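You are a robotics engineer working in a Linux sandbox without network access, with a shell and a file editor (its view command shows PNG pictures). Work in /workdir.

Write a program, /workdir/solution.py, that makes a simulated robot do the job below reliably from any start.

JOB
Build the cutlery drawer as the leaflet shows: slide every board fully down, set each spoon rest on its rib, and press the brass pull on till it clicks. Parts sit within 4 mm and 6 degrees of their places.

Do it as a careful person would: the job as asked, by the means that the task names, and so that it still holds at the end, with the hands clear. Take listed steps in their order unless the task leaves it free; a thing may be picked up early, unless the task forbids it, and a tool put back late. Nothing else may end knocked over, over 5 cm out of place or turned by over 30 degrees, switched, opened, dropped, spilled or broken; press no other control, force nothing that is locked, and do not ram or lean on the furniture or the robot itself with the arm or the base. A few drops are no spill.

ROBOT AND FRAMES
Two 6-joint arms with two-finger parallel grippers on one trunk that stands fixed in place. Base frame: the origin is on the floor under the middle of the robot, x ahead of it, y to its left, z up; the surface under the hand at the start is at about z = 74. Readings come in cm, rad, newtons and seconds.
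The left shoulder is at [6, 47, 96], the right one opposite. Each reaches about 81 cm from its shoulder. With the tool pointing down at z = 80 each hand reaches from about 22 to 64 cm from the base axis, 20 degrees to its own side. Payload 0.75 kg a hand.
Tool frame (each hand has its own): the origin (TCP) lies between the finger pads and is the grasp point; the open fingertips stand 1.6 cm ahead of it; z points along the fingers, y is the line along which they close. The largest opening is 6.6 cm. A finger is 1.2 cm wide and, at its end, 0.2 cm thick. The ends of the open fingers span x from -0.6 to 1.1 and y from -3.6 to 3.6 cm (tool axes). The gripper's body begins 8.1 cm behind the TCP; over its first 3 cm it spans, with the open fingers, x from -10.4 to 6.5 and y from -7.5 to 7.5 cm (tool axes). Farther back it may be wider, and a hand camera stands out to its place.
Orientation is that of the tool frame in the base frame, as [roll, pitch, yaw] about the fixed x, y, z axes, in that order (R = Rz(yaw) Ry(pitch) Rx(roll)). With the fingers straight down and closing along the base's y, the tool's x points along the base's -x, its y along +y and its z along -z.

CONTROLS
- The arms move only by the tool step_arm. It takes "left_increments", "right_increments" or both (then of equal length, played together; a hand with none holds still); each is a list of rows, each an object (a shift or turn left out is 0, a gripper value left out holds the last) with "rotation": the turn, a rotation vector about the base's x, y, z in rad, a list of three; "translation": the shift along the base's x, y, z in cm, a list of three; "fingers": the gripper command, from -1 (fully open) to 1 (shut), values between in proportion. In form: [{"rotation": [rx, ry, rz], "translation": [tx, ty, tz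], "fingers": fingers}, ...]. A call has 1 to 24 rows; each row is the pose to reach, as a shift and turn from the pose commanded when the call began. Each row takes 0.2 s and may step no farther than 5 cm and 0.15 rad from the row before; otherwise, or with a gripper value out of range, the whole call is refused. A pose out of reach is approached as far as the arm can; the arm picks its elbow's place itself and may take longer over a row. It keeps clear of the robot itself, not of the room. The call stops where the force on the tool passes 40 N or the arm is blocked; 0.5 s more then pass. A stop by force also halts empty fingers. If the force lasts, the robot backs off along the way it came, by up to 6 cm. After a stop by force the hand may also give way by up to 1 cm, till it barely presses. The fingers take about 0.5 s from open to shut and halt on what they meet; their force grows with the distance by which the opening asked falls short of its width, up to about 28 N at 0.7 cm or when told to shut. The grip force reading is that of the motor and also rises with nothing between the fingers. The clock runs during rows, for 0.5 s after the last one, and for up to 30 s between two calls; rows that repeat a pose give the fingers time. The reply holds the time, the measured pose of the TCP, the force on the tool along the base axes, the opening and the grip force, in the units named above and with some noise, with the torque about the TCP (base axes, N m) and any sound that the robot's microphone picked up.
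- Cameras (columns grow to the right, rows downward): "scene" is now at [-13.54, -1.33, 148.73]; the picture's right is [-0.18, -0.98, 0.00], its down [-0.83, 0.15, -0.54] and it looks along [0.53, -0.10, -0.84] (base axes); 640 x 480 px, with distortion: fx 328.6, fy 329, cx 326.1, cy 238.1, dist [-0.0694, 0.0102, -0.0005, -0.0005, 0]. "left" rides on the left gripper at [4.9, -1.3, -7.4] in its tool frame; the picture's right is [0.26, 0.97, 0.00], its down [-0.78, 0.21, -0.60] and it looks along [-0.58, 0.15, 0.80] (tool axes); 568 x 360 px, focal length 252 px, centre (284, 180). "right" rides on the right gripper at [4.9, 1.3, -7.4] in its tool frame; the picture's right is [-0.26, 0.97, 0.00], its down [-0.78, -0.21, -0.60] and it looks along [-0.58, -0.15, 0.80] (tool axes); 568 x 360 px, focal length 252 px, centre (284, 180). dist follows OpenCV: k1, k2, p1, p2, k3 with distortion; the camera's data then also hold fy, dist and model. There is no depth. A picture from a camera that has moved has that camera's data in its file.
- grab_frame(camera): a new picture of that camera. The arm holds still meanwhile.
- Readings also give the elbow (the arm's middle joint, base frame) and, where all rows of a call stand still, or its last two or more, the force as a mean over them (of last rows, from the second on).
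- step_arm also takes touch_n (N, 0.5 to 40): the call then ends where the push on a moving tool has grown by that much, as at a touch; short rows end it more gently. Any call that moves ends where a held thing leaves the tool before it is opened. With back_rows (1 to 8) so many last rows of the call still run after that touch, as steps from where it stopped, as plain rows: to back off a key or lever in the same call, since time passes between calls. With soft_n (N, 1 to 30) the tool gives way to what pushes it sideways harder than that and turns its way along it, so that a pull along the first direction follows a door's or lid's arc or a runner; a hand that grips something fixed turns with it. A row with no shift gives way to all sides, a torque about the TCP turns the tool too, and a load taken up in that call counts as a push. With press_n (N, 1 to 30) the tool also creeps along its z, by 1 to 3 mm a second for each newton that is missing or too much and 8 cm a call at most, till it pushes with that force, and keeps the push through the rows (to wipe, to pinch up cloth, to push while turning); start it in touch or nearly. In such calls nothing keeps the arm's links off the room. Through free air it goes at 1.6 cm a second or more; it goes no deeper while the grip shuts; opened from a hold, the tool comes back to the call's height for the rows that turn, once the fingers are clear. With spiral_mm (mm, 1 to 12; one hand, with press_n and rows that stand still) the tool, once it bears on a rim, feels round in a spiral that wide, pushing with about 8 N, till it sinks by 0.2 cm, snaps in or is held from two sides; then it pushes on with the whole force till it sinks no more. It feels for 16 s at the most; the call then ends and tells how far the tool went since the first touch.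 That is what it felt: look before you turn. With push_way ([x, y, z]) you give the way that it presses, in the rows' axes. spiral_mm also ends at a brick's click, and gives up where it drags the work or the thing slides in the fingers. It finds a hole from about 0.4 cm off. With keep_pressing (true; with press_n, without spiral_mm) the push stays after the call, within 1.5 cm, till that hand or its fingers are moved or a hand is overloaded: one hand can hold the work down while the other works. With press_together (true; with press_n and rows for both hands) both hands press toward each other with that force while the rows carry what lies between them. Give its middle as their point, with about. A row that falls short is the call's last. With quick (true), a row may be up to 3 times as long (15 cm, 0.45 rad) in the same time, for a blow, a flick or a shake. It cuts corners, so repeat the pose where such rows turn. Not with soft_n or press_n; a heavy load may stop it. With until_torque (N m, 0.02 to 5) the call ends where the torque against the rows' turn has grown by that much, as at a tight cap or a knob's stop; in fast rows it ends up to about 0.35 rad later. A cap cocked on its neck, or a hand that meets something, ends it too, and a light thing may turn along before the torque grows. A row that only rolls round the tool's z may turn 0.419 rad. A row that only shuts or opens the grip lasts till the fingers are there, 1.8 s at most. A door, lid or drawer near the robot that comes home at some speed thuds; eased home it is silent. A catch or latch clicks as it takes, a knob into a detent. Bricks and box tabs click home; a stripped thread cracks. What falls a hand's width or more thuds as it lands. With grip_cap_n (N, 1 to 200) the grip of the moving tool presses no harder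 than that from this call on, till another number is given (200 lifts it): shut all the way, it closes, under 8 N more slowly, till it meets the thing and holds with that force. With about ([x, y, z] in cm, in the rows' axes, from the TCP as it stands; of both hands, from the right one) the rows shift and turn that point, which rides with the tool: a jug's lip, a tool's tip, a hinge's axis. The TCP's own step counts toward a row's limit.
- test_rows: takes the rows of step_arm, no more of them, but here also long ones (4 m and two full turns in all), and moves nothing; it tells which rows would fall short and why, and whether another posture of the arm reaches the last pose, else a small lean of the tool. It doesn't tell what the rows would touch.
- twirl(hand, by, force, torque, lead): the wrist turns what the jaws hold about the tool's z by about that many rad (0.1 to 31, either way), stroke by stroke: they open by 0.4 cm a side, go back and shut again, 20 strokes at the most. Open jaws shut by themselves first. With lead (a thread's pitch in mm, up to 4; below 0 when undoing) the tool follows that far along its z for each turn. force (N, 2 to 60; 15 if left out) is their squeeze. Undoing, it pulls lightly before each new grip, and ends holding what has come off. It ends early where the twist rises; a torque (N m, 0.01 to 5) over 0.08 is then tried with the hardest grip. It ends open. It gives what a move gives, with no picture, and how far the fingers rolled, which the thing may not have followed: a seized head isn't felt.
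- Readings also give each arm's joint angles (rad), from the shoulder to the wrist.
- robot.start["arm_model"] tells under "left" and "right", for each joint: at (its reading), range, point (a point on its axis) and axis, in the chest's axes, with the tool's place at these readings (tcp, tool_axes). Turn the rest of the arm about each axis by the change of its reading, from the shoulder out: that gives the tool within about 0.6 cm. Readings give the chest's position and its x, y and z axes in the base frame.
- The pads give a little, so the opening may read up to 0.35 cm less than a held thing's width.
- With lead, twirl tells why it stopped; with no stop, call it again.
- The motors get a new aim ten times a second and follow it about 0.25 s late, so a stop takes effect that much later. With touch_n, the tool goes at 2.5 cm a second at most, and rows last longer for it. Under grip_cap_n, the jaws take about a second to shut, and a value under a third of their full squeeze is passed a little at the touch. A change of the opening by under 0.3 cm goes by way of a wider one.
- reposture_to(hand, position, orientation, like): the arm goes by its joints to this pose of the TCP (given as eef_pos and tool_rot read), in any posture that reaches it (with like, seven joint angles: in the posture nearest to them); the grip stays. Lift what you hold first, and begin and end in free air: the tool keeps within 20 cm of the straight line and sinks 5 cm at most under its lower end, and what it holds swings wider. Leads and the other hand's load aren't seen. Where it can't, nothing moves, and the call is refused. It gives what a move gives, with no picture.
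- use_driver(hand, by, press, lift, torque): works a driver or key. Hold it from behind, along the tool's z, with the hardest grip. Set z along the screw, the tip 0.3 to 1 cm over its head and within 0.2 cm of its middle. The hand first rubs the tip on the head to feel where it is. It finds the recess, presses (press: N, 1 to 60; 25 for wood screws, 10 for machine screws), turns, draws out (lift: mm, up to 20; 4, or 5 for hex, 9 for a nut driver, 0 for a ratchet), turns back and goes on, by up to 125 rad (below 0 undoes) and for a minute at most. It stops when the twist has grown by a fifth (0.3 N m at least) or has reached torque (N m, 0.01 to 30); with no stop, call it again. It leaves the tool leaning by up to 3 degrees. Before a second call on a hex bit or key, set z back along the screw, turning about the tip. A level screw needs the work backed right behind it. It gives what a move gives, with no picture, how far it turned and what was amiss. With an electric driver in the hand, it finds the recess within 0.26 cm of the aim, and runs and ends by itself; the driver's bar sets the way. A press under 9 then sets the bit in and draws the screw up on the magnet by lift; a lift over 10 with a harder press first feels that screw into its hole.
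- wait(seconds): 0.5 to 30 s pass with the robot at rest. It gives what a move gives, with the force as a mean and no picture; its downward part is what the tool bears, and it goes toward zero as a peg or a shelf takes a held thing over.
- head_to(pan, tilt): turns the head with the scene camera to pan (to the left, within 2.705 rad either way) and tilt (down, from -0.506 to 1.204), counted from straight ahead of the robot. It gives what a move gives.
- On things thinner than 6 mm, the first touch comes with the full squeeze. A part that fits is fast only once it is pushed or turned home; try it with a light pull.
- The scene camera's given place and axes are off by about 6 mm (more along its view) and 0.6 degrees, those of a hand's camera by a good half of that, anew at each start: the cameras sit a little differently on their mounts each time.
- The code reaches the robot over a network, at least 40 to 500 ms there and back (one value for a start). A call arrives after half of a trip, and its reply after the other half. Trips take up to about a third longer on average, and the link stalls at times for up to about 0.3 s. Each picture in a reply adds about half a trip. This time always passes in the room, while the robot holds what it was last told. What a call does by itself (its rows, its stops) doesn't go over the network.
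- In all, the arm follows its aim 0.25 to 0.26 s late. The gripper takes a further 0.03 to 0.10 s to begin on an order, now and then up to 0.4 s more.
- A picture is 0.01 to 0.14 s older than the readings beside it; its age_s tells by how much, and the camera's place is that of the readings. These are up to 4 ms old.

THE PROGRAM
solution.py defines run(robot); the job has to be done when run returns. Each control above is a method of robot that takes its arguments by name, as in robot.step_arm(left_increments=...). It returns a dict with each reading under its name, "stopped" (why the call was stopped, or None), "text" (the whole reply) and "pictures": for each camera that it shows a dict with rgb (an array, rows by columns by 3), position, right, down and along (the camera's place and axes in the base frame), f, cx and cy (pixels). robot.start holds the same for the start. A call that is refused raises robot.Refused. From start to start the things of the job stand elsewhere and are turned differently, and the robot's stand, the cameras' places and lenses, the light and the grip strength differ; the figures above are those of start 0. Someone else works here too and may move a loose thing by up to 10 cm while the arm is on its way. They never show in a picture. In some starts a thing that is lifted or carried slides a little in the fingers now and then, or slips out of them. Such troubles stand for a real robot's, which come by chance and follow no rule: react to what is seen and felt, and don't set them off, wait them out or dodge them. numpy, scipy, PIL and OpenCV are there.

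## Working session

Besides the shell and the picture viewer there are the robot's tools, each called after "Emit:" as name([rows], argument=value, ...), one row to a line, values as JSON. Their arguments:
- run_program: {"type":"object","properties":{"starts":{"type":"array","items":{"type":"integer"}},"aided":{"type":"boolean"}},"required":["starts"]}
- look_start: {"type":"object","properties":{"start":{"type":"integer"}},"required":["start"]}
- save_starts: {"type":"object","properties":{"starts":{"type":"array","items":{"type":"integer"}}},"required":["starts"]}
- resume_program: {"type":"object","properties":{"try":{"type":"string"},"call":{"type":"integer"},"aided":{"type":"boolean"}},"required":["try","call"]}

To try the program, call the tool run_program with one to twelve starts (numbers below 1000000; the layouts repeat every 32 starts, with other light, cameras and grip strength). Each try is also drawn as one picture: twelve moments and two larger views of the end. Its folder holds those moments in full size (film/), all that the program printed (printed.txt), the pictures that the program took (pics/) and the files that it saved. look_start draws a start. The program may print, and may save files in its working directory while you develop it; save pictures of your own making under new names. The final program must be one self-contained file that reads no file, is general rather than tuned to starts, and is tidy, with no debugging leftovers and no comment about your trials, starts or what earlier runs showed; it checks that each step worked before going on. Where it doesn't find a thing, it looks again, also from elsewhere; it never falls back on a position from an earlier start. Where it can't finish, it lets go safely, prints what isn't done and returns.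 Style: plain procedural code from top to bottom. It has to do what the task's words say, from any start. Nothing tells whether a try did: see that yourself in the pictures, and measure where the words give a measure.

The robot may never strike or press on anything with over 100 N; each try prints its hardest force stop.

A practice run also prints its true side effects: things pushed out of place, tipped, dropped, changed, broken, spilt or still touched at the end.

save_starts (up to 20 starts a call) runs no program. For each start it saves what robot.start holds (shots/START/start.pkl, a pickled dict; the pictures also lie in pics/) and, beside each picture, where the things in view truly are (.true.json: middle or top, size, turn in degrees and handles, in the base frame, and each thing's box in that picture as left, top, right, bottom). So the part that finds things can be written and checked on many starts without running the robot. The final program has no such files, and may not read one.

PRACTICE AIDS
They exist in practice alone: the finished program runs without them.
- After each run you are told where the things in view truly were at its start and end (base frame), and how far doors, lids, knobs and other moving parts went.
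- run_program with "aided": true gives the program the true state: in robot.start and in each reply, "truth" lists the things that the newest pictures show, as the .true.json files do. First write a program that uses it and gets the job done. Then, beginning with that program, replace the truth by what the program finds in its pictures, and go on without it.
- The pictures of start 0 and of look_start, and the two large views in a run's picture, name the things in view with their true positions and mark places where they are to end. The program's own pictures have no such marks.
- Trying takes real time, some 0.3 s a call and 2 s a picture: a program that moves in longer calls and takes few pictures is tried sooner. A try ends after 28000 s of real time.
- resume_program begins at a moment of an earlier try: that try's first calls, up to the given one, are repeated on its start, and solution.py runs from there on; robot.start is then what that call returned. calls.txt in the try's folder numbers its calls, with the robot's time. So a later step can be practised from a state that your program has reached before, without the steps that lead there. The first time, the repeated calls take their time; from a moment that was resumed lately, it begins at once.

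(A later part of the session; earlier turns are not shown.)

```bash
cd /workdir; cat src/y_run.py
```

```text
# ------------------------------------------------------------------ the job

def take_stock():
    """Looks over the table with the hands out of the way, and searches for what isn't where it was taken to be."""
    for hand in HANDS:
        park(hand)
    look('scene')
    for thing in movables():
        thing.sure &= thing.seat is not None or thing.share is None or thing.share > 0.3
    due = [thing for thing in W.missing if thing.kind in SEATS or thing is W.shell]
    for thing in [thing for thing in movables() if not thing.sure] + due:
        find_again(thing)


def get_rid_of(way):
    """Empties the hand after a failure: what it still holds is set down, and what it has lost will be searched for."""
    hand, part = way.hand, way.part
    if W.held[hand] and holds(hand):
        aside = place_aside(part, [(hand, inv(part.T), 4)])
        if aside and set_down(aside):
            return
        glide(hand, part, shift(z=TABLE_Z - carry(place(part), part.shape.outline)[:, 2].min()) @ place(part), 0.5, free=False)
    if W.held[hand]:
        attach(part, None)
        part.sure, part.fallen = False, True
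        lose(part)
        let_go(hand, 6.6)
        lift(hand, 5)


def fit_part(way):
    if pick(way):
        for _ in range(3):
            if bring(way) and put_in(way):
                leave(way)
                return make_sure(way)
            if not holds(way.hand) or not W.shell.sure and not find_again(W.shell):
                break
            if np.linalg.norm(offset(inv(way.part.T), way.grip) / spread(0.8, 8)) > 1 and not regrip(way):
                break
    get_rid_of(way)
    return False


def prospect(way, due):
    """How well the work could go on with a thing set aside in this way; it is something if a due part gets free."""
    start = snapshot()
    put(way.part, None, way.target, np.zeros(6))
    score = better_shell_path()[1]
    if not np.isfinite(score):
        score = 5 * any(way_aside(part) for part in due if part is not way.part)
    restore(start)
    return score


def make_room(least=-np.inf):
    """Sets aside what helps the most: the part that is due if it lies badly, or something in the way."""
    parts = open_jobs()[0][2]
    if parts[0].kind == 'pull' and 0.8 < place(parts[0])[2, 2] < 0.97 and W.setbacks % 4 < 2:
        poke(parts[0], (0, 0.3, 1.6), 0.4, 2)
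        return inspect(parts[0]) and place(parts[0])[2, 2] > 0.97
    loose = [thing for thing in movables() if thing.seat is None and thing is not W.shell
             and (thing.kind in ('spoon rest', 'pull', 'front') or thing.parent is not None and thing.parent is W.shell)]
    ways = [way for way in map(way_aside, loose) if way]
    for way in ways:
        away = min(np.linalg.norm(place_in(way.part, part)[:3, 3]) for part in parts)
        way.value = prospect(way, parts) - 2 * way.part.moves - 3 * (way.part.kind == 'front') - 0.03 * away
    way = max(ways, key=lambda way: way.value, default=None)
    if way is None or way.value < least:
        return False
    way.part.moves += 1
    done = pick(way) and set_down(way)
    get_rid_of(way)
    return done


def build():
    """Goes through the leaflet. Before each part it slides the shell or clears the way where that is needed."""
    slides, cleared = 0, False
    for _ in range(60):
        take_stock()
        if W.shell not in W.things or not open_jobs() or not open_jobs()[0][2] or W.setbacks > 7:
            return
        way = best_way()
        value = way.value if way else 0
        if way and way.part.kind == 'front':
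            value = min(value, max([later.values.max() for later in ways_to_seat(open_jobs()[1])], default=0))
        path, score = better_shell_path() if value < 5.8 and slides < (4 if way is None else 1) else (None, 0)
        if path is not None and len(path) > 2:
            slides += 1
            W.setbacks += not slide_shell(path)
        elif way is None:
            slides = 0
            W.setbacks += 2 - make_room()
        elif value < 4.2 and not cleared and make_room(better_shell_path()[1] + 2):
            slides, cleared = 0, True
        elif fit_part(way):
            slides, cleared, W.setbacks = 0, False, 0
        else:
            W.setbacks += 1


def run(robot):
    begin(robot)
    try:
        if survey():
            build()
    except robot.Refused as refusal:
        print('The robot refused a command:', refusal)
    for hand in HANDS:
        if W.held[hand]:
            get_rid_of(SimpleNamespace(hand=hand, part=W.held[hand]))
        park(hand)
    undone = [f'{len(seats)} x {kind}' for kind, seats, _ in open_jobs()]
    print('Not done: ' + ', '.join(undone) if undone else 'The drawer is built.')
```

```bash
cd /workdir; cat src/a_geometry.py src/b_shapes.py src/c_estimate.py
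```

```text
"""Builds the cutlery drawer with two soft arms.

One Kalman filter holds the errors of the arms and cameras and the pose of every part; it is fed by
fitting the parts' edges in the pictures. The shell is slid to where a hand reaches it well. One hand
brings a part over its place while the other watches, and the last millimetre is found by feel.
Lengths are in cm, angles in rad unless a name or a comment says degrees.
"""
import itertools
from types import SimpleNamespace

import cv2
import numpy as np
from scipy import ndimage, sparse
from scipy.sparse.csgraph import dijkstra
from scipy.spatial.distance import cdist

W = SimpleNamespace()          # all that is known about the robot and the things
HANDS = ('left', 'right')
OTHER = {'left': 'right', 'right': 'left'}
TABLE_Z = 74.0
UP, QUARTER = np.array([0.0, 0.0, 1.0]), np.pi / 2


# ------------------------------------------------------------------ rigid motions

def rot(vector):
    return cv2.Rodrigues(np.array(vector, float))[0]


def rotvec(R):
    skew = np.array([R[2, 1] - R[1, 2], R[0, 2] - R[2, 0], R[1, 0] - R[0, 1]]) / 2
    sine, cosine = np.linalg.norm(skew), (np.trace(R) - 1) / 2
    if cosine < -0.99:
        return cv2.Rodrigues(np.array(R, float))[0].ravel()
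    return skew * np.arctan2(sine, cosine) / max(sine, 1e-12)


def rot_x(a):
    return np.array([[1.0, 0, 0], [0, np.cos(a), -np.sin(a)], [0, np.sin(a), np.cos(a)]])


def rot_y(a):
    return np.array([[np.cos(a), 0, np.sin(a)], [0, 1.0, 0], [-np.sin(a), 0, np.cos(a)]])


def rot_z(a):
    return np.array([[np.cos(a), -np.sin(a), 0], [np.sin(a), np.cos(a), 0], [0, 0, 1.0]])


def pose(R=np.eye(3), p=(0, 0, 0)):
    T = np.eye(4)
    T[:3, :3], T[:3, 3] = R, p
    return T


def shift(x=0.0, y=0.0, z=0.0):
    return pose(p=(x, y, z))


def flat(x, y, yaw, z=TABLE_Z):
    return pose(rot_z(yaw), (x, y, z))


def inv(T):
    return pose(T[:3, :3].T, -T[:3, :3].T @ T[:3, 3])


def carry(T, points):
    return np.asarray(points, float) @ T[:3, :3].T + T[:3, 3]


def nudge(step):
    return pose(rot(step[3:]), step[:3])


def offset(A, B):
    """Shift and turn that lead from pose A to pose B, in the axes of A."""
    D = inv(A) @ B
    return np.r_[D[:3, 3], rotvec(D[:3, :3])]


def between(A, B, share):
    return A @ nudge(offset(A, B) * share)


def yaw_of(T):
    return np.arctan2(T[1, 0], T[0, 0])


def wrap(angle):
    return (angle + np.pi) % (2 * np.pi) - np.pi


def adjoint(T):
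    """Turns a small shift and turn in the axes of T into a twist about the base's origin."""
    R, A = T[:3, :3], np.zeros((6, 6))
    A[:3, :3] = A[3:, 3:] = R
    A[:3, 3:] = np.cross(T[:3, 3], R.T).T
    return A


def spread(cm, degrees):
    return np.r_[np.broadcast_to(cm, 3), np.radians(np.broadcast_to(degrees, 3))]


# ------------------------------------------------------------------ the arms

MIRROR = {'left': -1, 'right': 1}
UPPER_ARM, ELBOW_KINK, FOREARM, WRIST_TO_TCP = np.hypot(30, 6), np.arctan2(6, 30), 30.0, 20.0
LONGEST = 59.9                 # shoulder to wrist, short of a straight elbow
JOINT_LOW = np.array([-2.9, -1.7, 0.1, -2.95, 0.25, -2.95])
JOINT_HIGH = np.array([2.9, 1.17, 2.95, 2.95, 2.12, 2.95])
DEAD_BAND = np.array([5, 12, 9, 1.5, 1, 5]) / 1000                 # what friction holds back
SAG = np.array([0, -21, -10, 0, 0, 0]) / 1000                       # how far the commands lie off, for the weight
STIFFNESS = np.array([40, 150, 130, 25, 100, 15]) * 100            # N cm for a rad
PARKED = np.array([-0.1, -0.3, 1.7, 0, 1.5, 0])


def shoulder(hand):
    return np.array([6.0, -47.0 * MIRROR[hand], 96.0])


def links(hand, q):
    """Tool pose, elbow, wrist, and the axis of each joint."""
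    s = MIRROR[hand]
    turret = rot_z(s * q[0])
    elbow = shoulder(hand) + turret @ rot_y(q[1] + ELBOW_KINK)[:, 2] * UPPER_ARM
    forearm = turret @ rot_y(q[1] + q[2])
    wrist = elbow + forearm[:, 2] * FOREARM
    rolled = forearm @ rot_z(s * q[3])
    R = rolled @ rot_y(q[4]) @ rot_z(s * q[5])
    axes = np.array([s * UP, turret[:, 1], turret[:, 1], s * forearm[:, 2], rolled[:, 1], s * R[:, 2]])
    return pose(R, wrist + R[:, 2] * WRIST_TO_TCP), elbow, wrist, axes


def tool_at(hand, q):
    return links(hand, q)[0]


def joint_twists(hand, q, about=(0, 0, 0)):
    """Motion of the tool at the point given, for a small turn of each joint."""
    _, elbow, wrist, axes = links(hand, q)
    pivots = np.array([shoulder(hand)] * 2 + [elbow] + [wrist] * 3) - about
    return np.vstack([np.cross(pivots, axes).T, axes.T])


def joints_for(hand, T):
    """Joint angles for one or many tool poses, and about by how many cm each is within the arm's reach."""
    s = MIRROR[hand]
    wrist = T[..., :3, 3] - T[..., :3, 2] * WRIST_TO_TCP - shoulder(hand)
    far, out = np.linalg.norm(wrist, axis=-1), np.hypot(wrist[..., 0], wrist[..., 1])
    waist = np.arctan2(wrist[..., 1], wrist[..., 0])
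    bend = np.arccos(np.clip((far ** 2 - UPPER_ARM ** 2 - FOREARM ** 2) / (2 * UPPER_ARM * FOREARM), -1, 1))
    lean = np.arctan2(out, wrist[..., 2]) - np.arctan2(FOREARM * np.sin(bend), UPPER_ARM + FOREARM * np.cos(bend))
    cw, sw, cp, sp = [f(angle)[..., None] for angle in (waist, lean + bend) for f in (np.cos, np.sin)]
    outward, sideways = cw * T[..., 0, :3] + sw * T[..., 1, :3], cw * T[..., 1, :3] - sw * T[..., 0, :3]
    across, ahead = cp * outward - sp * T[..., 2, :3], sp * outward + cp * T[..., 2, :3]
    q = np.stack([s * waist, lean - ELBOW_KINK, bend + ELBOW_KINK, s * np.arctan2(sideways[..., 2], across[..., 2]),
                  np.arccos(np.clip(ahead[..., 2], -1, 1)), s * np.arctan2(ahead[..., 1], -ahead[..., 0])], -1)
    spare = 20 * np.minimum(q - JOINT_LOW, JOINT_HIGH - q).min(-1)
    return q, np.minimum(np.minimum(LONGEST - far, out - 12), spare)


def joints_near(hand, T, q):
    """Joint angles close to q that bring the tool to T, or as near as they can."""
    weight = np.array([1, 1, 1, 20, 20, 20.0])
    for _ in range(4):
        now = tool_at(hand, q)
        J = joint_twists(hand, q, now[:3, 3]) * weight[:, None]
        miss = np.r_[T[:3, 3] - now[:3, 3], rotvec(T[:3, :3] @ now[:3, :3].T)] * weight
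        q = q + np.linalg.solve(J.T @ J + 0.5 * np.eye(6), J.T @ miss)
        q[2] = max(q[2], ELBOW_KINK + 0.12)
    return q


# ------------------------------------------------------------------ shapes
# Each part has its origin under its middle, x along its length and z up.

WOOD, RIB, STEEL, GREEN, WALNUT, BRASS, PAPER, ROBOT, TABLE = range(9)
ALBEDO = np.array([1.0, 0.55, 0.6, 0.5, 0.3, 0.8, 1.4, 0.12, 0.68])


def block(lower, upper):
    """Planes round the convex block between two quadrangles."""
    lower, upper = np.array(lower, float), np.array(upper, float)
    middle = (lower + upper).mean(0) / 2
    faces = [lower, upper] + [np.array([lower[k - 1], lower[k], upper[k], upper[k - 1]]) for k in range(4)]
    planes = []
    for face in faces:
        normal = np.cross(face[2] - face[0], face[3] - face[1])
        normal *= np.sign(normal @ (face.mean(0) - middle)) / np.linalg.norm(normal)
        planes.append(np.r_[normal, normal @ face.mean(0)])
    return planes


def rectangle(x0, x1, y0, y1, z):
    return [(x0, y0, z), (x1, y0, z), (x1, y1, z), (x0, y1, z)]


def cuboid(x0, x1, y0, y1, z0, z1):
    return block(rectangle(x0, x1, y0, y1, z0), rectangle(x0, x1, y0, y1, z1))


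def both(boxes, axis):
    """The boxes and their mirror images."""
    mirrored = [(*b[:2 * axis], -b[2 * axis + 1], -b[2 * axis], *b[2 * axis + 2:]) for b in boxes]
    return list(boxes) + mirrored


def corner_edges(full, grid):
    """All outer and inner edges of the filled cells of a grid."""
    edges, full = [], np.pad(full, 1).astype(int)
    for a in range(3):
        b, c = (a + 1) % 3, (a + 2) % 3
        f = full.transpose(a, b, c)
        code = f[:, :-1, :-1] + 2 * f[:, 1:, :-1] + 4 * f[:, :-1, 1:] + 8 * f[:, 1:, 1:]
        code[~np.isin(code, (1, 2, 4, 8, 7, 11, 13, 14))] = 0
        for j, k in np.argwhere(code.any(0)):
            turns = np.flatnonzero(np.diff(code[:, j, k]))
            for first, last in zip(turns, turns[1:]):
                if code[first + 1, j, k]:
                    edge = np.zeros((2, 3))
                    edge[:, a], edge[:, b], edge[:, c] = grid[a][[first, last]], grid[b][j], grid[c][k]
                    edges.append(edge)
    return edges


def make_shape(pieces, materials, edges, boxes, grooves=()):
    boxes = np.array([b[:6] for b in boxes], float).reshape(-1, 3, 2)
    low, high = boxes[:, :, 0].min(0), boxes[:, :, 1].max(0)
    outline = []
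    for box in boxes:
        ticks = [np.linspace(a, b, int((b - a) / 1.1) + 2) for a, b in box]
        points = np.stack(np.meshgrid(*ticks), -1).reshape(-1, 3)
        outline.append(points[((points == box[:, 0]) | (points == box[:, 1])).sum(1) >= 2])
    return SimpleNamespace(pieces=np.array(pieces, np.float32), materials=np.array(materials), boxes=boxes,
                           edges=np.array(edges, float).reshape(-1, 2, 3), low=low, high=high,
                           grooves=np.array(grooves, float).reshape(-1, 3, 2), outline=np.vstack(outline),
                           middle=(low + high) / 2, radius=np.linalg.norm(high - low) / 2)


def solid(boxes, grooves=(), notches=()):
    """Shape made of boxes (x0, x1, y0, y1, z0, z1, material), with shadowy grooves and open notches cut out."""
    every = list(boxes) + list(grooves) + list(notches)
    grid = [np.unique(np.round([b[2 * a + k] for b in every for k in (0, 1)], 4)) for a in range(3)]
    centres = [(g[1:] + g[:-1]) / 2 for g in grid]
    cells = np.full([len(c) for c in centres], -1)
    for b in every:
        inside = [(centres[a] > b[2 * a]) & (centres[a] < b[2 * a + 1]) for a in range(3)]
        cells[np.ix_(*inside)] = b[6] if len(b) > 6 else -1
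    edges, pieces, materials = corner_edges(cells >= 0, grid), [], []
    while (cells >= 0).any():
        low = np.argwhere(cells >= 0)[0]
        high, material = low + 1, cells[tuple(low)]
        for a in (2, 1, 0):
            while high[a] < cells.shape[a]:
                layer = [slice(*ends) for ends in zip(low, high)]
                layer[a] = high[a]
                if (cells[tuple(layer)] != material).any():
                    break
                high[a] += 1
        cells[tuple(slice(*ends) for ends in zip(low, high))] = -1
        pieces.append(cuboid(*[grid[a][end[a]] for a in range(3) for end in (low, high)]))
        materials.append(material)
    return make_shape(pieces, materials, edges, boxes, grooves)


def spoon_rest():
    top = [(-2.3, 2.55), (-1.76, 2.6), (-1.2, 2.24), (-0.45, 1.97)]
    top += [(-x, z) for x, z in top[::-1]]
    pieces = [cuboid(*b) for b in both([(-2.3, 2.3, 0.35, 1.2, 0, 0.65)], 1)]
    edges = [[(x, -1.2, z), (x, 1.2, z)] for x, z in top if abs(x) > 1.5]
    for (xa, za), (xb, zb) in zip(top, top[1:]):
        roof = [(xa, -1.2, za), (xb, -1.2, zb), (xb, 1.2, zb), (xa, 1.2, za)]
        pieces.append(block(rectangle(xa, xb, -1.2, 1.2, 0.65), roof))
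        edges += [roof[:2], roof[2:]]
    for s in (-1, 1):
        edges.append([(-2.3, 1.2 * s, 0), (2.3, 1.2 * s, 0)])
        for x in (-2.3, 2.3):
            face = [(x, 1.2 * s, 2.55), (x, 1.2 * s, 0), (x, 0.35 * s, 0), (x, 0.35 * s, 0.65)]
            edges += list(zip(face, face[1:]))
    return make_shape(pieces, [WALNUT] * len(pieces), edges, [(-2.3, 2.3, -1.2, 1.2, 0, 2.6)])


def gripper(hand, opening):
    """The hand as it hides things from a camera, with the finger edges that its own camera sees."""
    pieces, edges = [], []
    for s in (-1, 1):
        tip, root = [rectangle(x0, x1, s * (opening / 2 + inner), s * (opening / 2 + outer), z)
                     for x0, x1, inner, outer, z in FINGER]
        pieces.append(block(root, tip))
        pieces.append(cuboid(-2.7, 3.0, s * (opening / 2 + 0.6), s * (opening / 2 + 2.6), -8.2, -4.2))
        tip, root = np.array(tip), np.array(root)
        edges += [[tip[k], tip[k] + 0.55 * (root[k] - tip[k])] for k in (0, 2)] + [tip[:2]]
    pieces += [cuboid(-2.6, 2.8, -7.5, 7.5, -10.9, -8.1), cuboid(-3.2, 3.2, -3.2, 3.2, -23, -10.9),
               cuboid(-11, -3, -2.4, 2.4, -15, -10.3)]
    y = 1.5 * MIRROR[hand]
    pieces.append(cuboid(4.7, 7.0, y - 1.1, y + 1.1, -9.2, -6.8))
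    return make_shape(pieces, [ROBOT] * len(pieces), edges, [(-11, 7, -7.5, 7.5, -23, 1.6)])


FINGER = ((-0.31, 0.69, 0.0, 0.18, 1.62), (-2.74, 2.13, 0.67, 3.19, -5.4))       # tip and root: x, x, inner y, outer y, z
FLOOR_Z = 0.9
END_X, CROSS_X, LONG_X, RIB_X = (-15.95, 15.15), (3.825, 9.33), -0.4, -9.4
LONG_Y, RIB_Y = (-5.45, 0.0, 5.45), (-8.175, -2.725, 2.725, 8.175)
SHAPES = {
    'shell': solid([(-17.4, 16.63, -10.59, 10.59, 0, FLOOR_Z, WOOD)]
                   + both([(-17.4, 16.63, 10.59, 11.81, 0, 7.01, WOOD), (16.63, 17.15, 11.0, 11.4, 2.4, 5.27, STEEL),
                           (17.15, 17.42, 10.52, 11.91, 2.4, 5.27, STEEL)], 1)
                   + [(RIB_X - 0.28, RIB_X + 0.28, y - 1.6, y + 1.6, FLOOR_Z, 1.5, RIB) for y in RIB_Y],
                   both([(x - w, x + w, 10.59, 11.1, FLOOR_Z, 7.01)
                         for x, w in zip(END_X + CROSS_X, (0.485, 0.485, 0.325, 0.325))], 1)),
    'end board': solid([(-11, 11, -0.458, 0.458, 0, 6.14, WOOD)],
                       [(x - 0.333, x + 0.333, -0.458, -0.06, 0, 6.14) for x in LONG_Y]),
    'long divider': solid([(-15.45, 15.45, -0.31, 0.31, 0, 4.84, WOOD)],
                          [(x - LONG_X - 0.32, x - LONG_X + 0.32, -0.31, 0.31, 2.47, 4.84) for x in CROSS_X]),
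    'cross divider': solid([(-11, 11, -0.312, 0.312, 0, 4.8, WOOD)],
                           [(x - 0.32, x + 0.32, -0.312, 0.312, 0, 2.43) for x in LONG_Y]),
    'spoon rest': spoon_rest(),
    'front': solid([(-13.4, 13.4, -0.76, 0.76, 0, 8.36, GREEN)]
                   + both([(9.43, 13.0, 0.76, 0.8, 2.15, 5.08, STEEL), (10.23, 12.17, 0.76, 1.34, 1.86, 5.08, STEEL)], 0),
                   both([(10.9, 11.5, 0.8, 1.34, 1.86, 5.0)], 0), [(-2.55, 2.55, -0.76, 0.76, 8.07, 8.36)]),
    'pull': solid([(-2.5, 2.5, -2.98, 0.98, 1.42, 1.6, BRASS), (-2.5, 2.5, -2.98, -2.78, 0.84, 1.42, BRASS)]
                  + both([(-2.5, 2.5, 0.78, 0.98, 0, 1.42, BRASS)], 1)),
    'left rack': solid([(-7.7, 7.7, -9.55, 10.45, 0, 0.6, WALNUT)] + both([(6.3, 7.7, -9.55, 10.45, 0.6, 2, WALNUT)], 0)),
    'right rack': solid([(-6.7, 6.7, -6.75, 6.05, 0, 0.6, WALNUT)] + both([(5.3, 6.7, -6.75, 6.05, 0.6, 2, WALNUT)], 0)
                        + [(-20.1, -13.7, 0.1, 4.4, 0, 0.4, WALNUT), (-19.9, -13.9, 1.55, 2.85, 0.4, 2.3, WALNUT)]),
    'leaflet': solid([(-21, 21, -0.2, 0.2, 0, 29.7, PAPER)]),
}
RACK_SLOTS = {'left rack': [('end board', 8.0), ('end board', 4.0), ('long divider', 0.0), ('long divider', -3.8),
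                            ('long divider', -7.6)],
              'right rack': [('cross divider', 4.2), ('cross divider', 0.4)]}
LEAFLET_LEAN = pose(rot_x(np.radians(-26.5)))


# ------------------------------------------------------------------ the estimate
# A frame has a pose T in its parent (None: the base) and six entries in the filter for that pose's error.

def add_frame(parent, T, sigma, kind=None):
    size = len(W.cov)
    W.cov = np.pad(W.cov, (0, 6))
    W.cov[size:, size:] = np.diag(np.square(sigma))
    frame = SimpleNamespace(at=slice(size, size + 6), parent=parent, T=T, arm=None, kind=kind, shape=SHAPES.get(kind))
    W.frames.append(frame)
    return frame


def place(frame):
    if frame is None:
        return np.eye(4)
    if frame.arm:
        return tool_at(frame.arm, true_joints(frame.arm))
    return place(frame.parent) @ frame.T


def place_in(frame, reference):
    return inv(place(reference)) @ place(frame)


def true_joints(hand):
    return W.q[hand] + W.arm[hand].T


def twist(frame):
    """How the frame moves with each entry of the filter."""
    if frame is None:
        return np.zeros((6, len(W.cov)))
    motion = twist(frame.parent)
    motion[:, frame.at] += joint_twists(frame.arm, true_joints(frame.arm)) if frame.arm else adjoint(place(frame))
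    return motion


def twist_in(frame, reference):
    return np.linalg.solve(adjoint(place(frame)), twist(frame) - twist(reference))


def doubt(frame, reference):
    """Standard deviations of the frame's pose as seen from the reference, in its own axes."""
    J = twist_in(frame, reference)
    return np.sqrt(np.diag(J @ W.cov @ J.T))


def correct(step):
    for frame in W.frames:
        frame.T = frame.T + step[frame.at] if frame.arm else frame.T @ nudge(step[frame.at])


def snapshot():
    return W.cov.copy(), [(frame, frame.parent, frame.T) for frame in W.frames]


def restore(state):
    W.cov, W.frames = state[0].copy(), [frame for frame, _, _ in state[1]]
    for frame, parent, T in state[1]:
        frame.parent, frame.T = parent, T


def loosen(frame, sigma, about=np.eye(4), upright=False):
    """Allows that the frame has moved by sigma: about a place in it, or (upright) along the base's axes."""
    motion = adjoint(pose(place(frame)[:3, :3].T) if upright else about)
    W.cov[frame.at, frame.at] += motion @ np.diag(np.square(sigma)) @ motion.T


def fade(frame, home, kept, sigma):
    """Keeps only a part of what is known of how the frame strays from its home, which it does by sigma."""
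    frame.T = home @ nudge(offset(home, frame.T) * kept)
    W.cov[frame.at] *= kept
    W.cov[:, frame.at] *= kept
    loosen(frame, sigma * np.sqrt(1.002 - kept ** 2))


def put(frame, parent, T, sigma, upright=False):
    """Forgets what was known of the frame's pose."""
    frame.parent, frame.T = parent, T
    W.cov[frame.at], W.cov[:, frame.at] = 0, 0
    loosen(frame, np.asarray(sigma) + 1e-5, upright=upright)


def attach(frame, parent):
    change = np.eye(len(W.cov))
    change[frame.at] = twist_in(frame, parent)
    W.cov = change @ W.cov @ change.T
    frame.T, frame.parent = place_in(frame, parent), parent
    loosen(frame, np.full(6, 1e-4))


def constrain(frame, reference, T, sigma, upright=False):
    """Takes in that the frame lies at T in the reference, within sigma along its own or (upright) the base's axes."""
    axes = np.kron(np.eye(2), place(frame)[:3, :3] if upright else np.eye(3))
    J = axes @ twist_in(frame, reference)
    gain = np.linalg.solve(J @ W.cov @ J.T + np.diag(np.square(sigma)), J @ W.cov).T
    W.cov = W.cov - gain @ J @ W.cov
    correct(gain @ axes @ offset(place_in(frame, reference), T))


def read(reply):
    """Takes in the readings of a reply. What the joints' offsets don't explain of a hand's pose fades as it moves."""
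    W.reply = reply
    W.clicks += any(sound in str(reply.get('heard')) for sound in ('snap', 'click'))
    for hand in HANDS:
        roll, pitch, yaw = reply[hand + '_tool_rot']
        T = pose(rot_z(yaw) @ rot_y(pitch) @ rot_x(roll), reply[hand + '_eef_pos'])
        q = joints_near(hand, T, np.delete(reply[hand + '_joint angles'], 2))
        moved = np.linalg.norm(q - W.q.get(hand, q))
        fade(W.hand[hand], np.eye(4), np.exp(-moved / 0.5 - min(moved, 0.02)), SLACK)
        W.q[hand], W.opening[hand] = q, max(reply[hand + '_gripper_width'], 0.0)


def camera_pose(picture):
    left, _, right = np.linalg.svd(np.array([picture['right'], picture['down'], picture['along']], float).T)
    return pose(left @ right, picture['position'])


def begin(robot):
    start = robot.start
    vars(W).clear()
    vars(W).update(robot=robot, cov=np.zeros((0, 0)), frames=[], things=[], missing=[], q={}, opening={}, arm={}, hand={},
                   camera={}, lens={}, held={}, width={}, clicks=0, setbacks=0, aim={}, friction={}, friction_cov={},
                   random=np.random.default_rng(0))
    for hand in HANDS:
        W.arm[hand] = add_frame(None, np.zeros(6), JOINT_OFFSETS)
        W.arm[hand].arm = hand
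        W.hand[hand] = add_frame(W.arm[hand], np.eye(4), SLACK)
        W.held[hand], W.friction[hand] = None, np.stack([np.zeros(6), DEAD_BAND], 1)
        W.friction_cov[hand] = np.array([np.diag([0.01, 0.35 * band]) ** 2 for band in DEAD_BAND])
    read(start)
    for hand in HANDS:
        W.aim[hand] = tool_at(hand, W.q[hand])
        mount = inv(W.aim[hand]) @ camera_pose(start['pictures'][hand])
        W.camera[hand] = add_frame(W.hand[hand], mount, spread(0.25, 0.3))
    W.camera['scene'] = add_frame(None, camera_pose(start['pictures']['scene']), SCENE_MOUNT)
    for name, picture in start['pictures'].items():
        K = np.array([[picture['f'], 0, picture['cx'] - 0.5], [0, picture.get('fy', picture['f']), picture['cy'] - 0.5],
                      [0, 0, 1.0]])
        W.lens[name] = SimpleNamespace(K=K, size=picture['rgb'].shape[1::-1], dist=picture.get('dist'), tone=None)


JOINT_OFFSETS = np.array([24, 22, 28, 50, 45, 45]) / 1000
SLACK, SCENE_MOUNT = spread(0.14, 0.4), spread((0.6, 0.6, 1.0), 0.6)
```

```bash
cd /workdir; cat src/f_motion.py; cat src/h_skills.py
```

```text
# ------------------------------------------------------------------ room to move
# Hands, arms and loads are sets of spheres (x, y, z, radius); the things are boxes.

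def hand_spheres(hand, opening):
    spheres = [(5.9, 1.5 * MIRROR[hand], -8, 1.7)] + [(x, 0, -12.6, 3.0) for x in (-4, -6.3, -8.6)]
    spheres += [(x, y, -9.5, 1.8) for x in (-1.1, 1.3) for y in np.linspace(-6, 6, 6)]
    spheres += [(0, 0, z, 3.7) for z in (-13, -17, -21)]
    for back in (0.15, 0.5, 0.95, 1.5, 2.2, 3.0, 4.0, 5.2, 6.6, 8.2):
        radius = 0.1 + 0.17 * back
        for x in np.linspace(radius - 0.35 - 0.33 * min(back, 7), 0.8 + 0.21 * back - radius, 3):
            spheres += [(x, s * (opening / 2 + 0.09 * back + radius), 1.62 - back, radius) for s in (-1, 1)]
    return np.array(spheres)


def moved(T, spheres):
    """The spheres at one or many poses."""
    points = spheres[:, :3] @ np.swapaxes(T[..., :3, :3], -1, -2) + T[..., None, :3, 3]
    return np.concatenate([points, np.broadcast_to(spheres[:, 3:], points.shape[:-1] + (1,))], -1)


def arm_spheres(hand, joints):
    """Spheres of the arm, the hand and what it holds, for a list of postures."""
    riding, load = hand_spheres(hand, W.opening[hand]), W.held[hand]
    if load:
        riding = np.vstack([riding, np.pad(carry(load.T, load.shape.outline), ((0, 0), (0, 1)))])
    tool, elbow, wrist = [np.array(x) for x in zip(*[links(hand, q)[:3] for q in joints])]
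    limbs = [a + (elbow - a) * share for a in (wrist, shoulder(hand)) for share in np.linspace(0.15, 1, 6)]
    return np.concatenate([moved(tool, riding), np.pad(np.stack(limbs, 1), ((0, 0), (0, 0), (0, 1)), constant_values=4.5)], 1)


def box_distance(points, low, high):
    beyond = np.maximum(low - points, points - high)
    return np.sqrt((np.maximum(beyond, 0) ** 2).sum(-1)) + np.minimum(beyond.max(-1), 0)


def obstacles(but=()):
    standing = [thing for thing in W.things if thing not in but and thing not in W.held.values()]
    return [(thing.shape, place(thing)) for thing in standing] + [(PLATE, np.eye(4)), (MAST, np.eye(4))]


def room(spheres, things, floor=TABLE_Z):
    """For each set of spheres, its least distance from the table and from the things."""
    points, radius = spheres[..., :3], spheres[..., 3]
    gap = points[..., 2] - floor
    for shape, T in things:
        local = (points - T[:3, 3]) @ T[:3, :3]
        distance = box_distance(local, shape.low, shape.high)
        near = distance - radius < 3
        distance[near] = box_distance(local[near][:, None], shape.boxes[:, :, 0], shape.boxes[:, :, 1]).min(1)
        gap = np.minimum(gap, distance)
    return (gap - radius).min(-1)


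def apart(spheres, others):
    """For each set of spheres, its least distance from the others; an arm's place is less sure than a thing's."""
    others = others[(others[:, 3] > 1) | (np.arange(len(others)) % 3 == 0)]
    return np.array([(cdist(s[:, :3], others[:, :3]) - s[:, 3:] - others[:, 3]).min() for s in spheres]) - 1.5


def arm_room(hand, joints):
    spheres, other = arm_spheres(hand, joints), OTHER[hand]
    return np.minimum(room(spheres, obstacles()), apart(spheres, arm_spheres(other, [true_joints(other)])[0]))


# ------------------------------------------------------------------ moving

def finger_command(opening):
    return float(np.clip(1 - opening / 3.3, -1, 1))


def step(hand, rows, **options):
    read(W.robot.step_arm(**{hand + '_increments': rows}, **options))
    return not W.reply['stopped'] and 'out of reach' not in W.reply['text']


def send(hand, aims, opening=None, **options):
    """Commands the tool through these poses, a row or more for each. Tells whether it ran to the end."""
    poses = [W.aim[hand]]
    for T in aims:
        start, way = poses[-1], offset(poses[-1], T)
        count = int(max(np.linalg.norm(way[:3]) / 4.5, np.linalg.norm(way[3:]) / 0.135)) + 1
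        poses += [between(start, T, (k + 1) / count) for k in range(count)]
    poses = poses[1:]
    while poses:
        start, rows = W.aim[hand], []
        for T in poses[:24]:
            turn = rotvec(T[:3, :3] @ start[:3, :3].T)
            if np.linalg.norm(turn) > 1.5:
                break
            rows.append({'translation': (T[:3, 3] - start[:3, 3]).tolist(), 'rotation': turn.tolist()})
            if opening is not None:
                rows[-1]['fingers'] = finger_command(opening)
        if not step(hand, rows, **options):
            W.aim[hand] = tool_at(hand, W.q[hand] + W.friction[hand][:, 0])
            return False
        W.aim[hand], poses = poses[len(rows) - 1], poses[len(rows):]
    return True


def learn_friction(hand, behind, direction, distance):
    """Takes in by how much the joints that have just moved are behind their commands."""
    drift = np.stack([np.full(6, 0.015), DEAD_BAND / 4], 1) ** 2 * (distance + 0.005)
    cov, H = W.friction_cov[hand] + drift[:, None] * np.eye(2), np.stack([np.abs(direction), direction], 1)
    reach = (cov @ H[:, :, None])[..., 0]
    gain = reach / ((reach * H).sum(1) + 0.0015 ** 2)[:, None]
    W.friction[hand] += gain * np.clip(behind - (W.friction[hand] * H).sum(1), -0.03, 0.03)[:, None]
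    W.friction[hand][:, 1] = W.friction[hand][:, 1].clip(DEAD_BAND / 3, DEAD_BAND * 2)
    W.friction_cov[hand] = cov - gain[:, :, None] * reach[:, None]


def drive(hand, path, opening=None, free=True):
    """Leads the joints along the path, with commands that allow for their sag and friction; in free air it learns these.

    Small steps of the command are followed only roughly, so it ends with a twitch of the last joint. After that
    the big joints are relieved, or they would creep on."""
    (sag, band), start, path = W.friction[hand].T, W.q[hand], np.array(path) - W.arm[hand].T
    path = np.vstack([path, path[-1], path[-1] + [0, 0, 0, 0, 0, 0.03], path[-1]])
    lead, commands = np.zeros(6), []
    for before, goal in zip(np.vstack([start, path]), path):
        lead = np.clip(lead + 6 * (goal - before), -band, band)
        commands.append(goal + sag + lead)
    if not send(hand, [tool_at(hand, q) for q in commands + [commands[-1] - lead * [1, 1, 1, 0, 0, 0]]], opening):
        return False
    gone = W.q[hand] - start
    direction = np.where(np.abs(lead) > 0.95 * band, np.sign(lead), np.sign(gone) * (np.abs(gone) > 0.003))
    learn_friction(hand, commands[-1] - W.q[hand], direction * free, np.linalg.norm(gone))
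    return True


def paced(hand, corners, pace):
    """Postures, one a row, along straight joint moves between the corners, easing in and out."""
    dense = np.vstack([np.linspace(a, b, 12, endpoint=False) for a, b in zip(corners, corners[1:])] + [corners[-1]])
    tools = [tool_at(hand, q) for q in dense]
    steps = np.array([offset(a, b) for a, b in zip(tools, tools[1:])])
    length = np.r_[0, np.cumsum(np.max([np.linalg.norm(steps[:, :3], axis=1) / 4, np.linalg.norm(steps[:, 3:], axis=1) / 0.125,
                                        np.abs(np.diff(dense, axis=0)).max(1) / 0.14], 0) + 1e-9)]
    count = int(length[-1] / pace) + 3
    speed = np.minimum(np.minimum(np.arange(count) + 1, count - np.arange(count)), 3.0)
    return np.array([np.interp(np.cumsum(speed) / speed.sum() * length[-1], length, joint) for joint in dense.T]).T


def raised(q, angle):
    return np.clip(q + angle * np.array([0, -1, 0, 0, np.cos(q[3]), 0]), JOINT_LOW, JOINT_HIGH)


def above(hand, T, height):
    """A posture with the hand about this high over T."""
    straight = max([z for z in np.linspace(0, height, 8) if joints_for(hand, shift(z=z) @ T)[1] > 0], default=0)
    return raised(joints_for(hand, shift(z=straight) @ T)[0], (height - straight) / 50)


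def in_the_clear(hand, postures, ends):
    """Which postures keep their distance; near the ends of a way they need not keep more than these do."""
    needed = np.min([np.abs(postures - q).max(1) * 6 + gap - 0.3 for q, gap in ends], 0)
    return arm_room(hand, postures) > np.minimum(needed, 2.5)


def route(hand, goal):
    """Corners of a joint path to the goal that keeps clear of everything, or None."""
    start = true_joints(hand)
    ends = list(zip((start, goal), arm_room(hand, [start, goal])))
    if ends[1][1] < 0:
        return None
    stops = [raised(q, angle) for q in (start, goal) for angle in (0.1, 0.25, 0.45)] + [PARKED]
    stops += [above(hand, tool_at(hand, q), height) for q in (start, goal) for height in (4, 9)]
    for q in (start, goal, (start + goal) / 2):
        stops += [raised(q + W.random.normal(size=6) * [0.25, 0.15, 0.3, 0.2, 0.3, 0.5], 0.2) for _ in range(14)]
    stops = np.array(stops)
    stops = np.vstack([start, goal, stops[in_the_clear(hand, stops, ends)]])
    length, tested = cdist(stops, stops, w=[2, 3, 2, 1, 1, 0.5]) + 0.1, set()
    for _ in range(120):
        before, path = dijkstra(length, indices=0, return_predecessors=True)[1], [1]
        while before[path[0]] >= 0:
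            path.insert(0, before[path[0]])
        for leg in sorted(set(zip(path, path[1:])) - tested):
            if not in_the_clear(hand, paced(hand, stops[list(leg)], 0.5), ends).all():
                length[leg] = length[leg[::-1]] = 0
                break
            tested.add(leg)
        else:
            return stops[path] if len(path) > 1 else None
    return None


def travel(hand, goal, opening=None):
    """Takes the arm to a posture, sending the other one away if it is in the way."""
    if np.abs(goal - true_joints(hand)).max() < 0.03:
        return True
    corners, other = route(hand, goal), OTHER[hand]
    if corners is None and not W.held[other] and route(other, PARKED) is not None:
        park(other)
        corners = route(hand, goal)
    return corners is not None and drive(hand, paced(hand, corners, 0.75 if W.held[hand] else 1.0), opening)


def park(hand):
    """Takes the arm out of the way. There the robot is told the pose outright, so that its command is known exactly."""
    if np.abs(PARKED - true_joints(hand)).max() > 0.1 and travel(hand, PARKED):
        T = tool_at(hand, PARKED)
        angles = np.array([np.arctan2(T[2, 1], T[2, 2]), -np.arcsin(T[2, 0]), yaw_of(T)])
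        read(W.robot.reposture_to(hand=hand, position=T[:3, 3].tolist(), orientation=angles.tolist(),
                                  like=np.insert(PARKED, 2, 0).tolist()))
        W.aim[hand], W.friction[hand][:, 0] = T, SAG


def joints_to(hand, frame, T, q=None):
    """The posture, near the present one, that brings the hand or what it holds to T."""
    return joints_near(hand, T @ inv(place_in(frame, W.arm[hand])), true_joints(hand) if q is None else q)


def line(hand, frame, T, stride):
    """Postures that take the hand or what it holds straight to T, by about stride a row."""
    start, path = place(frame), [true_joints(hand)]
    way = offset(start, T)
    count = int(max(np.linalg.norm(way[:3]), 20 * np.linalg.norm(way[3:])) / stride) + 1
    for k in range(count):
        path.append(joints_to(hand, frame, between(start, T, (k + 1) / count), path[-1]))
    return path[1:]


def glide(hand, frame, T, stride=1.0, opening=None, free=True):
    return drive(hand, line(hand, frame, T, stride), opening, free)


def settle(hand, frame, T, tolerance, tries=4):
    """Brings the hand or what it holds to T within the tolerance. Where it can, it uses the wrist, which sticks least."""
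    for _ in range(tries):
        now, q = place(frame), true_joints(hand)
        miss = offset(now, T) / tolerance
        if np.abs(miss).max() < 1:
            return True
        J = np.kron(np.eye(2), now[:3, :3].T) @ joint_twists(hand, q, now[:3, 3]) / tolerance[:, None]
        turn = np.linalg.lstsq(J[:, 3:], miss, rcond=None)[0]
        if np.abs(miss - J[:, 3:] @ turn).max() < 0.85:
            drive(hand, [q + np.r_[0, 0, 0, turn]])
        else:
            drive(hand, line(hand, frame, T, 0.5))
    return np.abs(offset(place(frame), T) / tolerance).max() < 1


def set_fingers(hand, opening):
    step(hand, [{'fingers': finger_command(opening)}] * 2)


# ------------------------------------------------------------------ taking hold

def lift(hand, height, opening=None):
    """Raises the hand straight up as far as the arm allows, and from the shoulder beyond that."""
    top = place(W.arm[hand])[2, 3] + height
    for _ in range(3):
        T = place(W.arm[hand])
        rise = top - T[2, 3]
        if rise < 1.2:
            break
        straight = max([z for z in np.linspace(0, rise, 8) if joints_for(hand, shift(z=z) @ T)[1] > -0.3], default=0)
        path = line(hand, W.arm[hand], shift(z=straight) @ T, 1.0)
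        drive(hand, path + [raised(path[-1], z / 50) for z in np.arange(1, rise - straight + 0.5)], opening)


def let_go(hand, opening):
    set_fingers(hand, opening)
    W.held[hand] = None
    fade(W.hand[hand], np.eye(4), 0.5, SLACK)


def grasp(hand, thing, grip):
    """Brings the fingers round the thing, by sight, and shuts them. Tells whether they hold it."""
    (W.width[hand], opening), expected = jaws(thing.kind, grip), place(thing)
    over = carry(expected, thing.shape.outline)[:, 2].max() - (expected @ grip)[2, 3] + 2.4
    if not travel(hand, above(hand, expected @ grip, over + 3), opening):
        return False
    if abs(W.opening[hand] - opening) > 0.3:
        set_fingers(hand, opening)
    for height in (over, 0):
        look(hand)
        seen = any(map(is_seen, in_shell())) or not height if thing is W.shell else is_seen(thing)
        if not seen or np.linalg.norm(offset(expected, place(thing)) * [1, 1, 1, 8, 8, 8]) > 3:
            thing.sure = seen
            lift(hand, 3)
            return False
        T = shift(z=height) @ place(thing) @ grip
        glide(hand, W.hand[hand], T)
        settle(hand, W.hand[hand], T, spread((0.25, 0.15, 0.25), (1.5, 2, 1.2)), 2)
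    set_fingers(hand, 0)
    if holds(hand):
        return True
    let_go(hand, opening)
    lift(hand, over + 2)
    thing.sure = False
    return False


def holds(hand):
    return abs(W.opening[hand] + 0.12 - W.width[hand]) < 0.3


def take_up(way):
    """Lifts the part that the fingers have shut on. Tells whether it has come along."""
    hand, part = way.hand, way.part
    rise = 8.5 - carry(part.T, part.shape.outline)[:, 2].min() if part.parent is W.shell else 5
    part.guess, W.held[hand] = place(part), part
    attach(part, W.hand[hand])
    lift(hand, rise)
    loosen(part, spread((0.12, 0.4, 0.12), (4, 2, 3)), way.grip)
    closing = np.abs(way.grip[:3, 1]) > 0.5
    constrain(part, W.hand[hand], inv(way.grip), spread(np.where(closing, 0.1, 3), np.where(closing, 30, 0.8)))
    look(hand)
    return holds(hand)


def pick(way):
    return grasp(way.hand, way.part, way.grip) and take_up(way)


def stand(way, opening):
    """Stands the held part on the table and opens the fingers so far."""
    hand, part = way.hand, way.part
    if not travel(hand, above(hand, way.target @ inv(part.T), 5)) or not holds(hand):
        return False
    for height in (1.2, -0.1):
        allow_motion(part, 0.7)
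        look(hand)
        glide(hand, part, shift(z=height) @ way.target, 0.4, free=height > 0)
    attach(part, None)
    let_go(hand, opening)
    put(part, None, shift(*(place(part) - way.target)[:2, 3]) @ way.target, spread((0.4, 0.4, 0.05), (0.5, 0.5, 4)), upright=True)
    return True


def set_down(way):
    if not stand(way, jaws(way.part.kind, way.grip)[1]):
        return False
    lift(way.hand, 6)
    look(way.hand)
    way.part.sure, way.part.fallen = is_seen(way.part), way.target[2, 2] < 0.5 or not is_seen(way.part)
    return True


def regrip(way):
    """Takes a part anew that has shifted in the fingers; meanwhile it stands on the table between them."""
    hand, part = way.hand, way.part
    aside = place_aside(part, [(hand, inv(part.T), 4)])
    if aside and stand(aside, W.width[hand] + 0.6):
        glide(hand, W.hand[hand], place(part) @ way.grip, 0.4)
        set_fingers(hand, 0)
        take_up(way)
    return holds(hand)


def press(hand, point, depth, force, sways=()):
    """Pushes straight down on a point, with these sways of the joints till something clicks, and eases off again.

    Each joint is commanded on by as much as it gives."""
    q, T, clicks = true_joints(hand), place(W.hand[hand]), W.clicks
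    give = -force * joint_twists(hand, q, point)[2] / STIFFNESS
    pressed = joints_to(hand, W.hand[hand], shift(z=-depth) @ T) + give
    drive(hand, np.linspace(q, pressed, 9)[1:], free=False)
    for sway in sways:
        if W.clicks == clicks:
            drive(hand, pressed + sway, free=False)
    eased = true_joints(hand)
    drive(hand, np.linspace(eased + give, eased, 5)[1:], free=False)


def poke(thing, spot, depth, force):
    """Presses down on a spot of a thing with the shut fingertips."""
    choices = list(itertools.product(range(4), range(-36, 37, 12)))
    turns = np.array([pose(rot_z(yaw_of(place(thing)) + k * QUARTER) @ rot_y(np.radians(180 + lean))) @ shift(-0.19, 0, -1.62)
                      for k, lean in choices])
    costs = np.array([(lean / 27) ** 2 + 0.5 * (k % 2 == 0) for k, lean in choices])
    tools = shift(*carry(place(thing), spot)) @ turns
    quality = np.array([grip_quality(hand, shift(z=0.5) @ tools, 0, obstacles(but=[thing])) for hand in HANDS])
    side, k = np.unravel_index(np.where(quality > 0, np.sqrt(np.clip(quality, 0, 4)) - costs, -9).argmax(), quality.shape)
    hand = HANDS[side]
    if quality[side, k] <= 0 or not travel(hand, above(hand, tools[k], 5)):
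        return
    look(hand)
    set_fingers(hand, 0.15)
    for height in (1.5, 0.4):
        T = shift(*carry(place(thing), spot) + height * UP) @ turns[k]
        glide(hand, W.hand[hand], T, 0.6)
        settle(hand, W.hand[hand], T, spread((0.2, 0.2, 0.3), 3), 2)
        look(hand)
    press(hand, carry(place(thing), spot), depth + 0.4, force)
    glide(hand, W.hand[hand], shift(z=1.5) @ T, 0.25)
    lift(hand, 5)
    set_fingers(hand, 6.6)


# ------------------------------------------------------------------ sliding the shell

def drag(hand, path):
    """Leads the gripped shell along the path by sight. Returns the step of the path that it has come to."""
    shell, at, stalled, lead = W.shell, 0, 0, np.zeros(2)
    grip = place_in(W.hand[hand], shell)
    while stalled < 7:
        before, tool = place(shell), place(W.hand[hand])
        T = path[min(at + 2, len(path) - 1)] @ grip
        T[:3, :3] = rot_z(np.clip(wrap(yaw_of(tool @ inv(grip)) - yaw_of(before)), -0.5, 0.5)) @ T[:3, :3]
        T[:2, 3] += lead + np.clip(tool - before @ grip, -1, 1)[:2, 3]
        if joints_for(hand, T)[1] < -0.2 or not glide(hand, W.hand[hand], T, 0.8, free=False):
            break
        lead = np.clip(0.7 * (T - place(W.hand[hand]))[:2, 3], -2.5, 2.5)
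        carried = place(W.hand[hand]) @ inv(tool) @ before
        shell.T = flat(*carried[:2, 3], yaw_of(carried), before[2, 3])
        loosen(shell, spread((0.6, 0.6, 0.02), (0.1, 0.1, 3.5)), upright=True)
        look('scene', in_shell())
        look(hand, in_shell())
        misses = [np.linalg.norm(offset(place(shell), T) * [1, 1, 0, 0, 0, 14]) for T in path[at:at + 4]]
        at, stalled = at + np.argmin(misses), 0 if np.argmin(misses) else stalled + 1
        if at == len(path) - 1 or W.opening[hand] < 0.6:
            break
    glide(hand, W.hand[hand], pose((place(shell) @ grip)[:3, :3], place(W.hand[hand])[:3, 3]), free=False)
    return at


def slide_shell(path):
    """Slides the shell along the path, with a new grip where need be. Tells whether it has come to the end."""
    for _ in range(5):
        hold = hold_on_shell(path)
        if hold is None:
            return False
        hand, grip, last = hold
        park(OTHER[hand])
        if not grasp(hand, W.shell, grip):
            return False
        path = path[drag(hand, path[:last + 1]):]
        let_go(hand, GRIP_SPOTS['shell'][4])
        lift(hand, 5)
        allow_motion(W.shell, 0.5)
        look(hand, in_shell())
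        path[0] = place(W.shell)
        if len(path) < 3:
            return True
    return False
```

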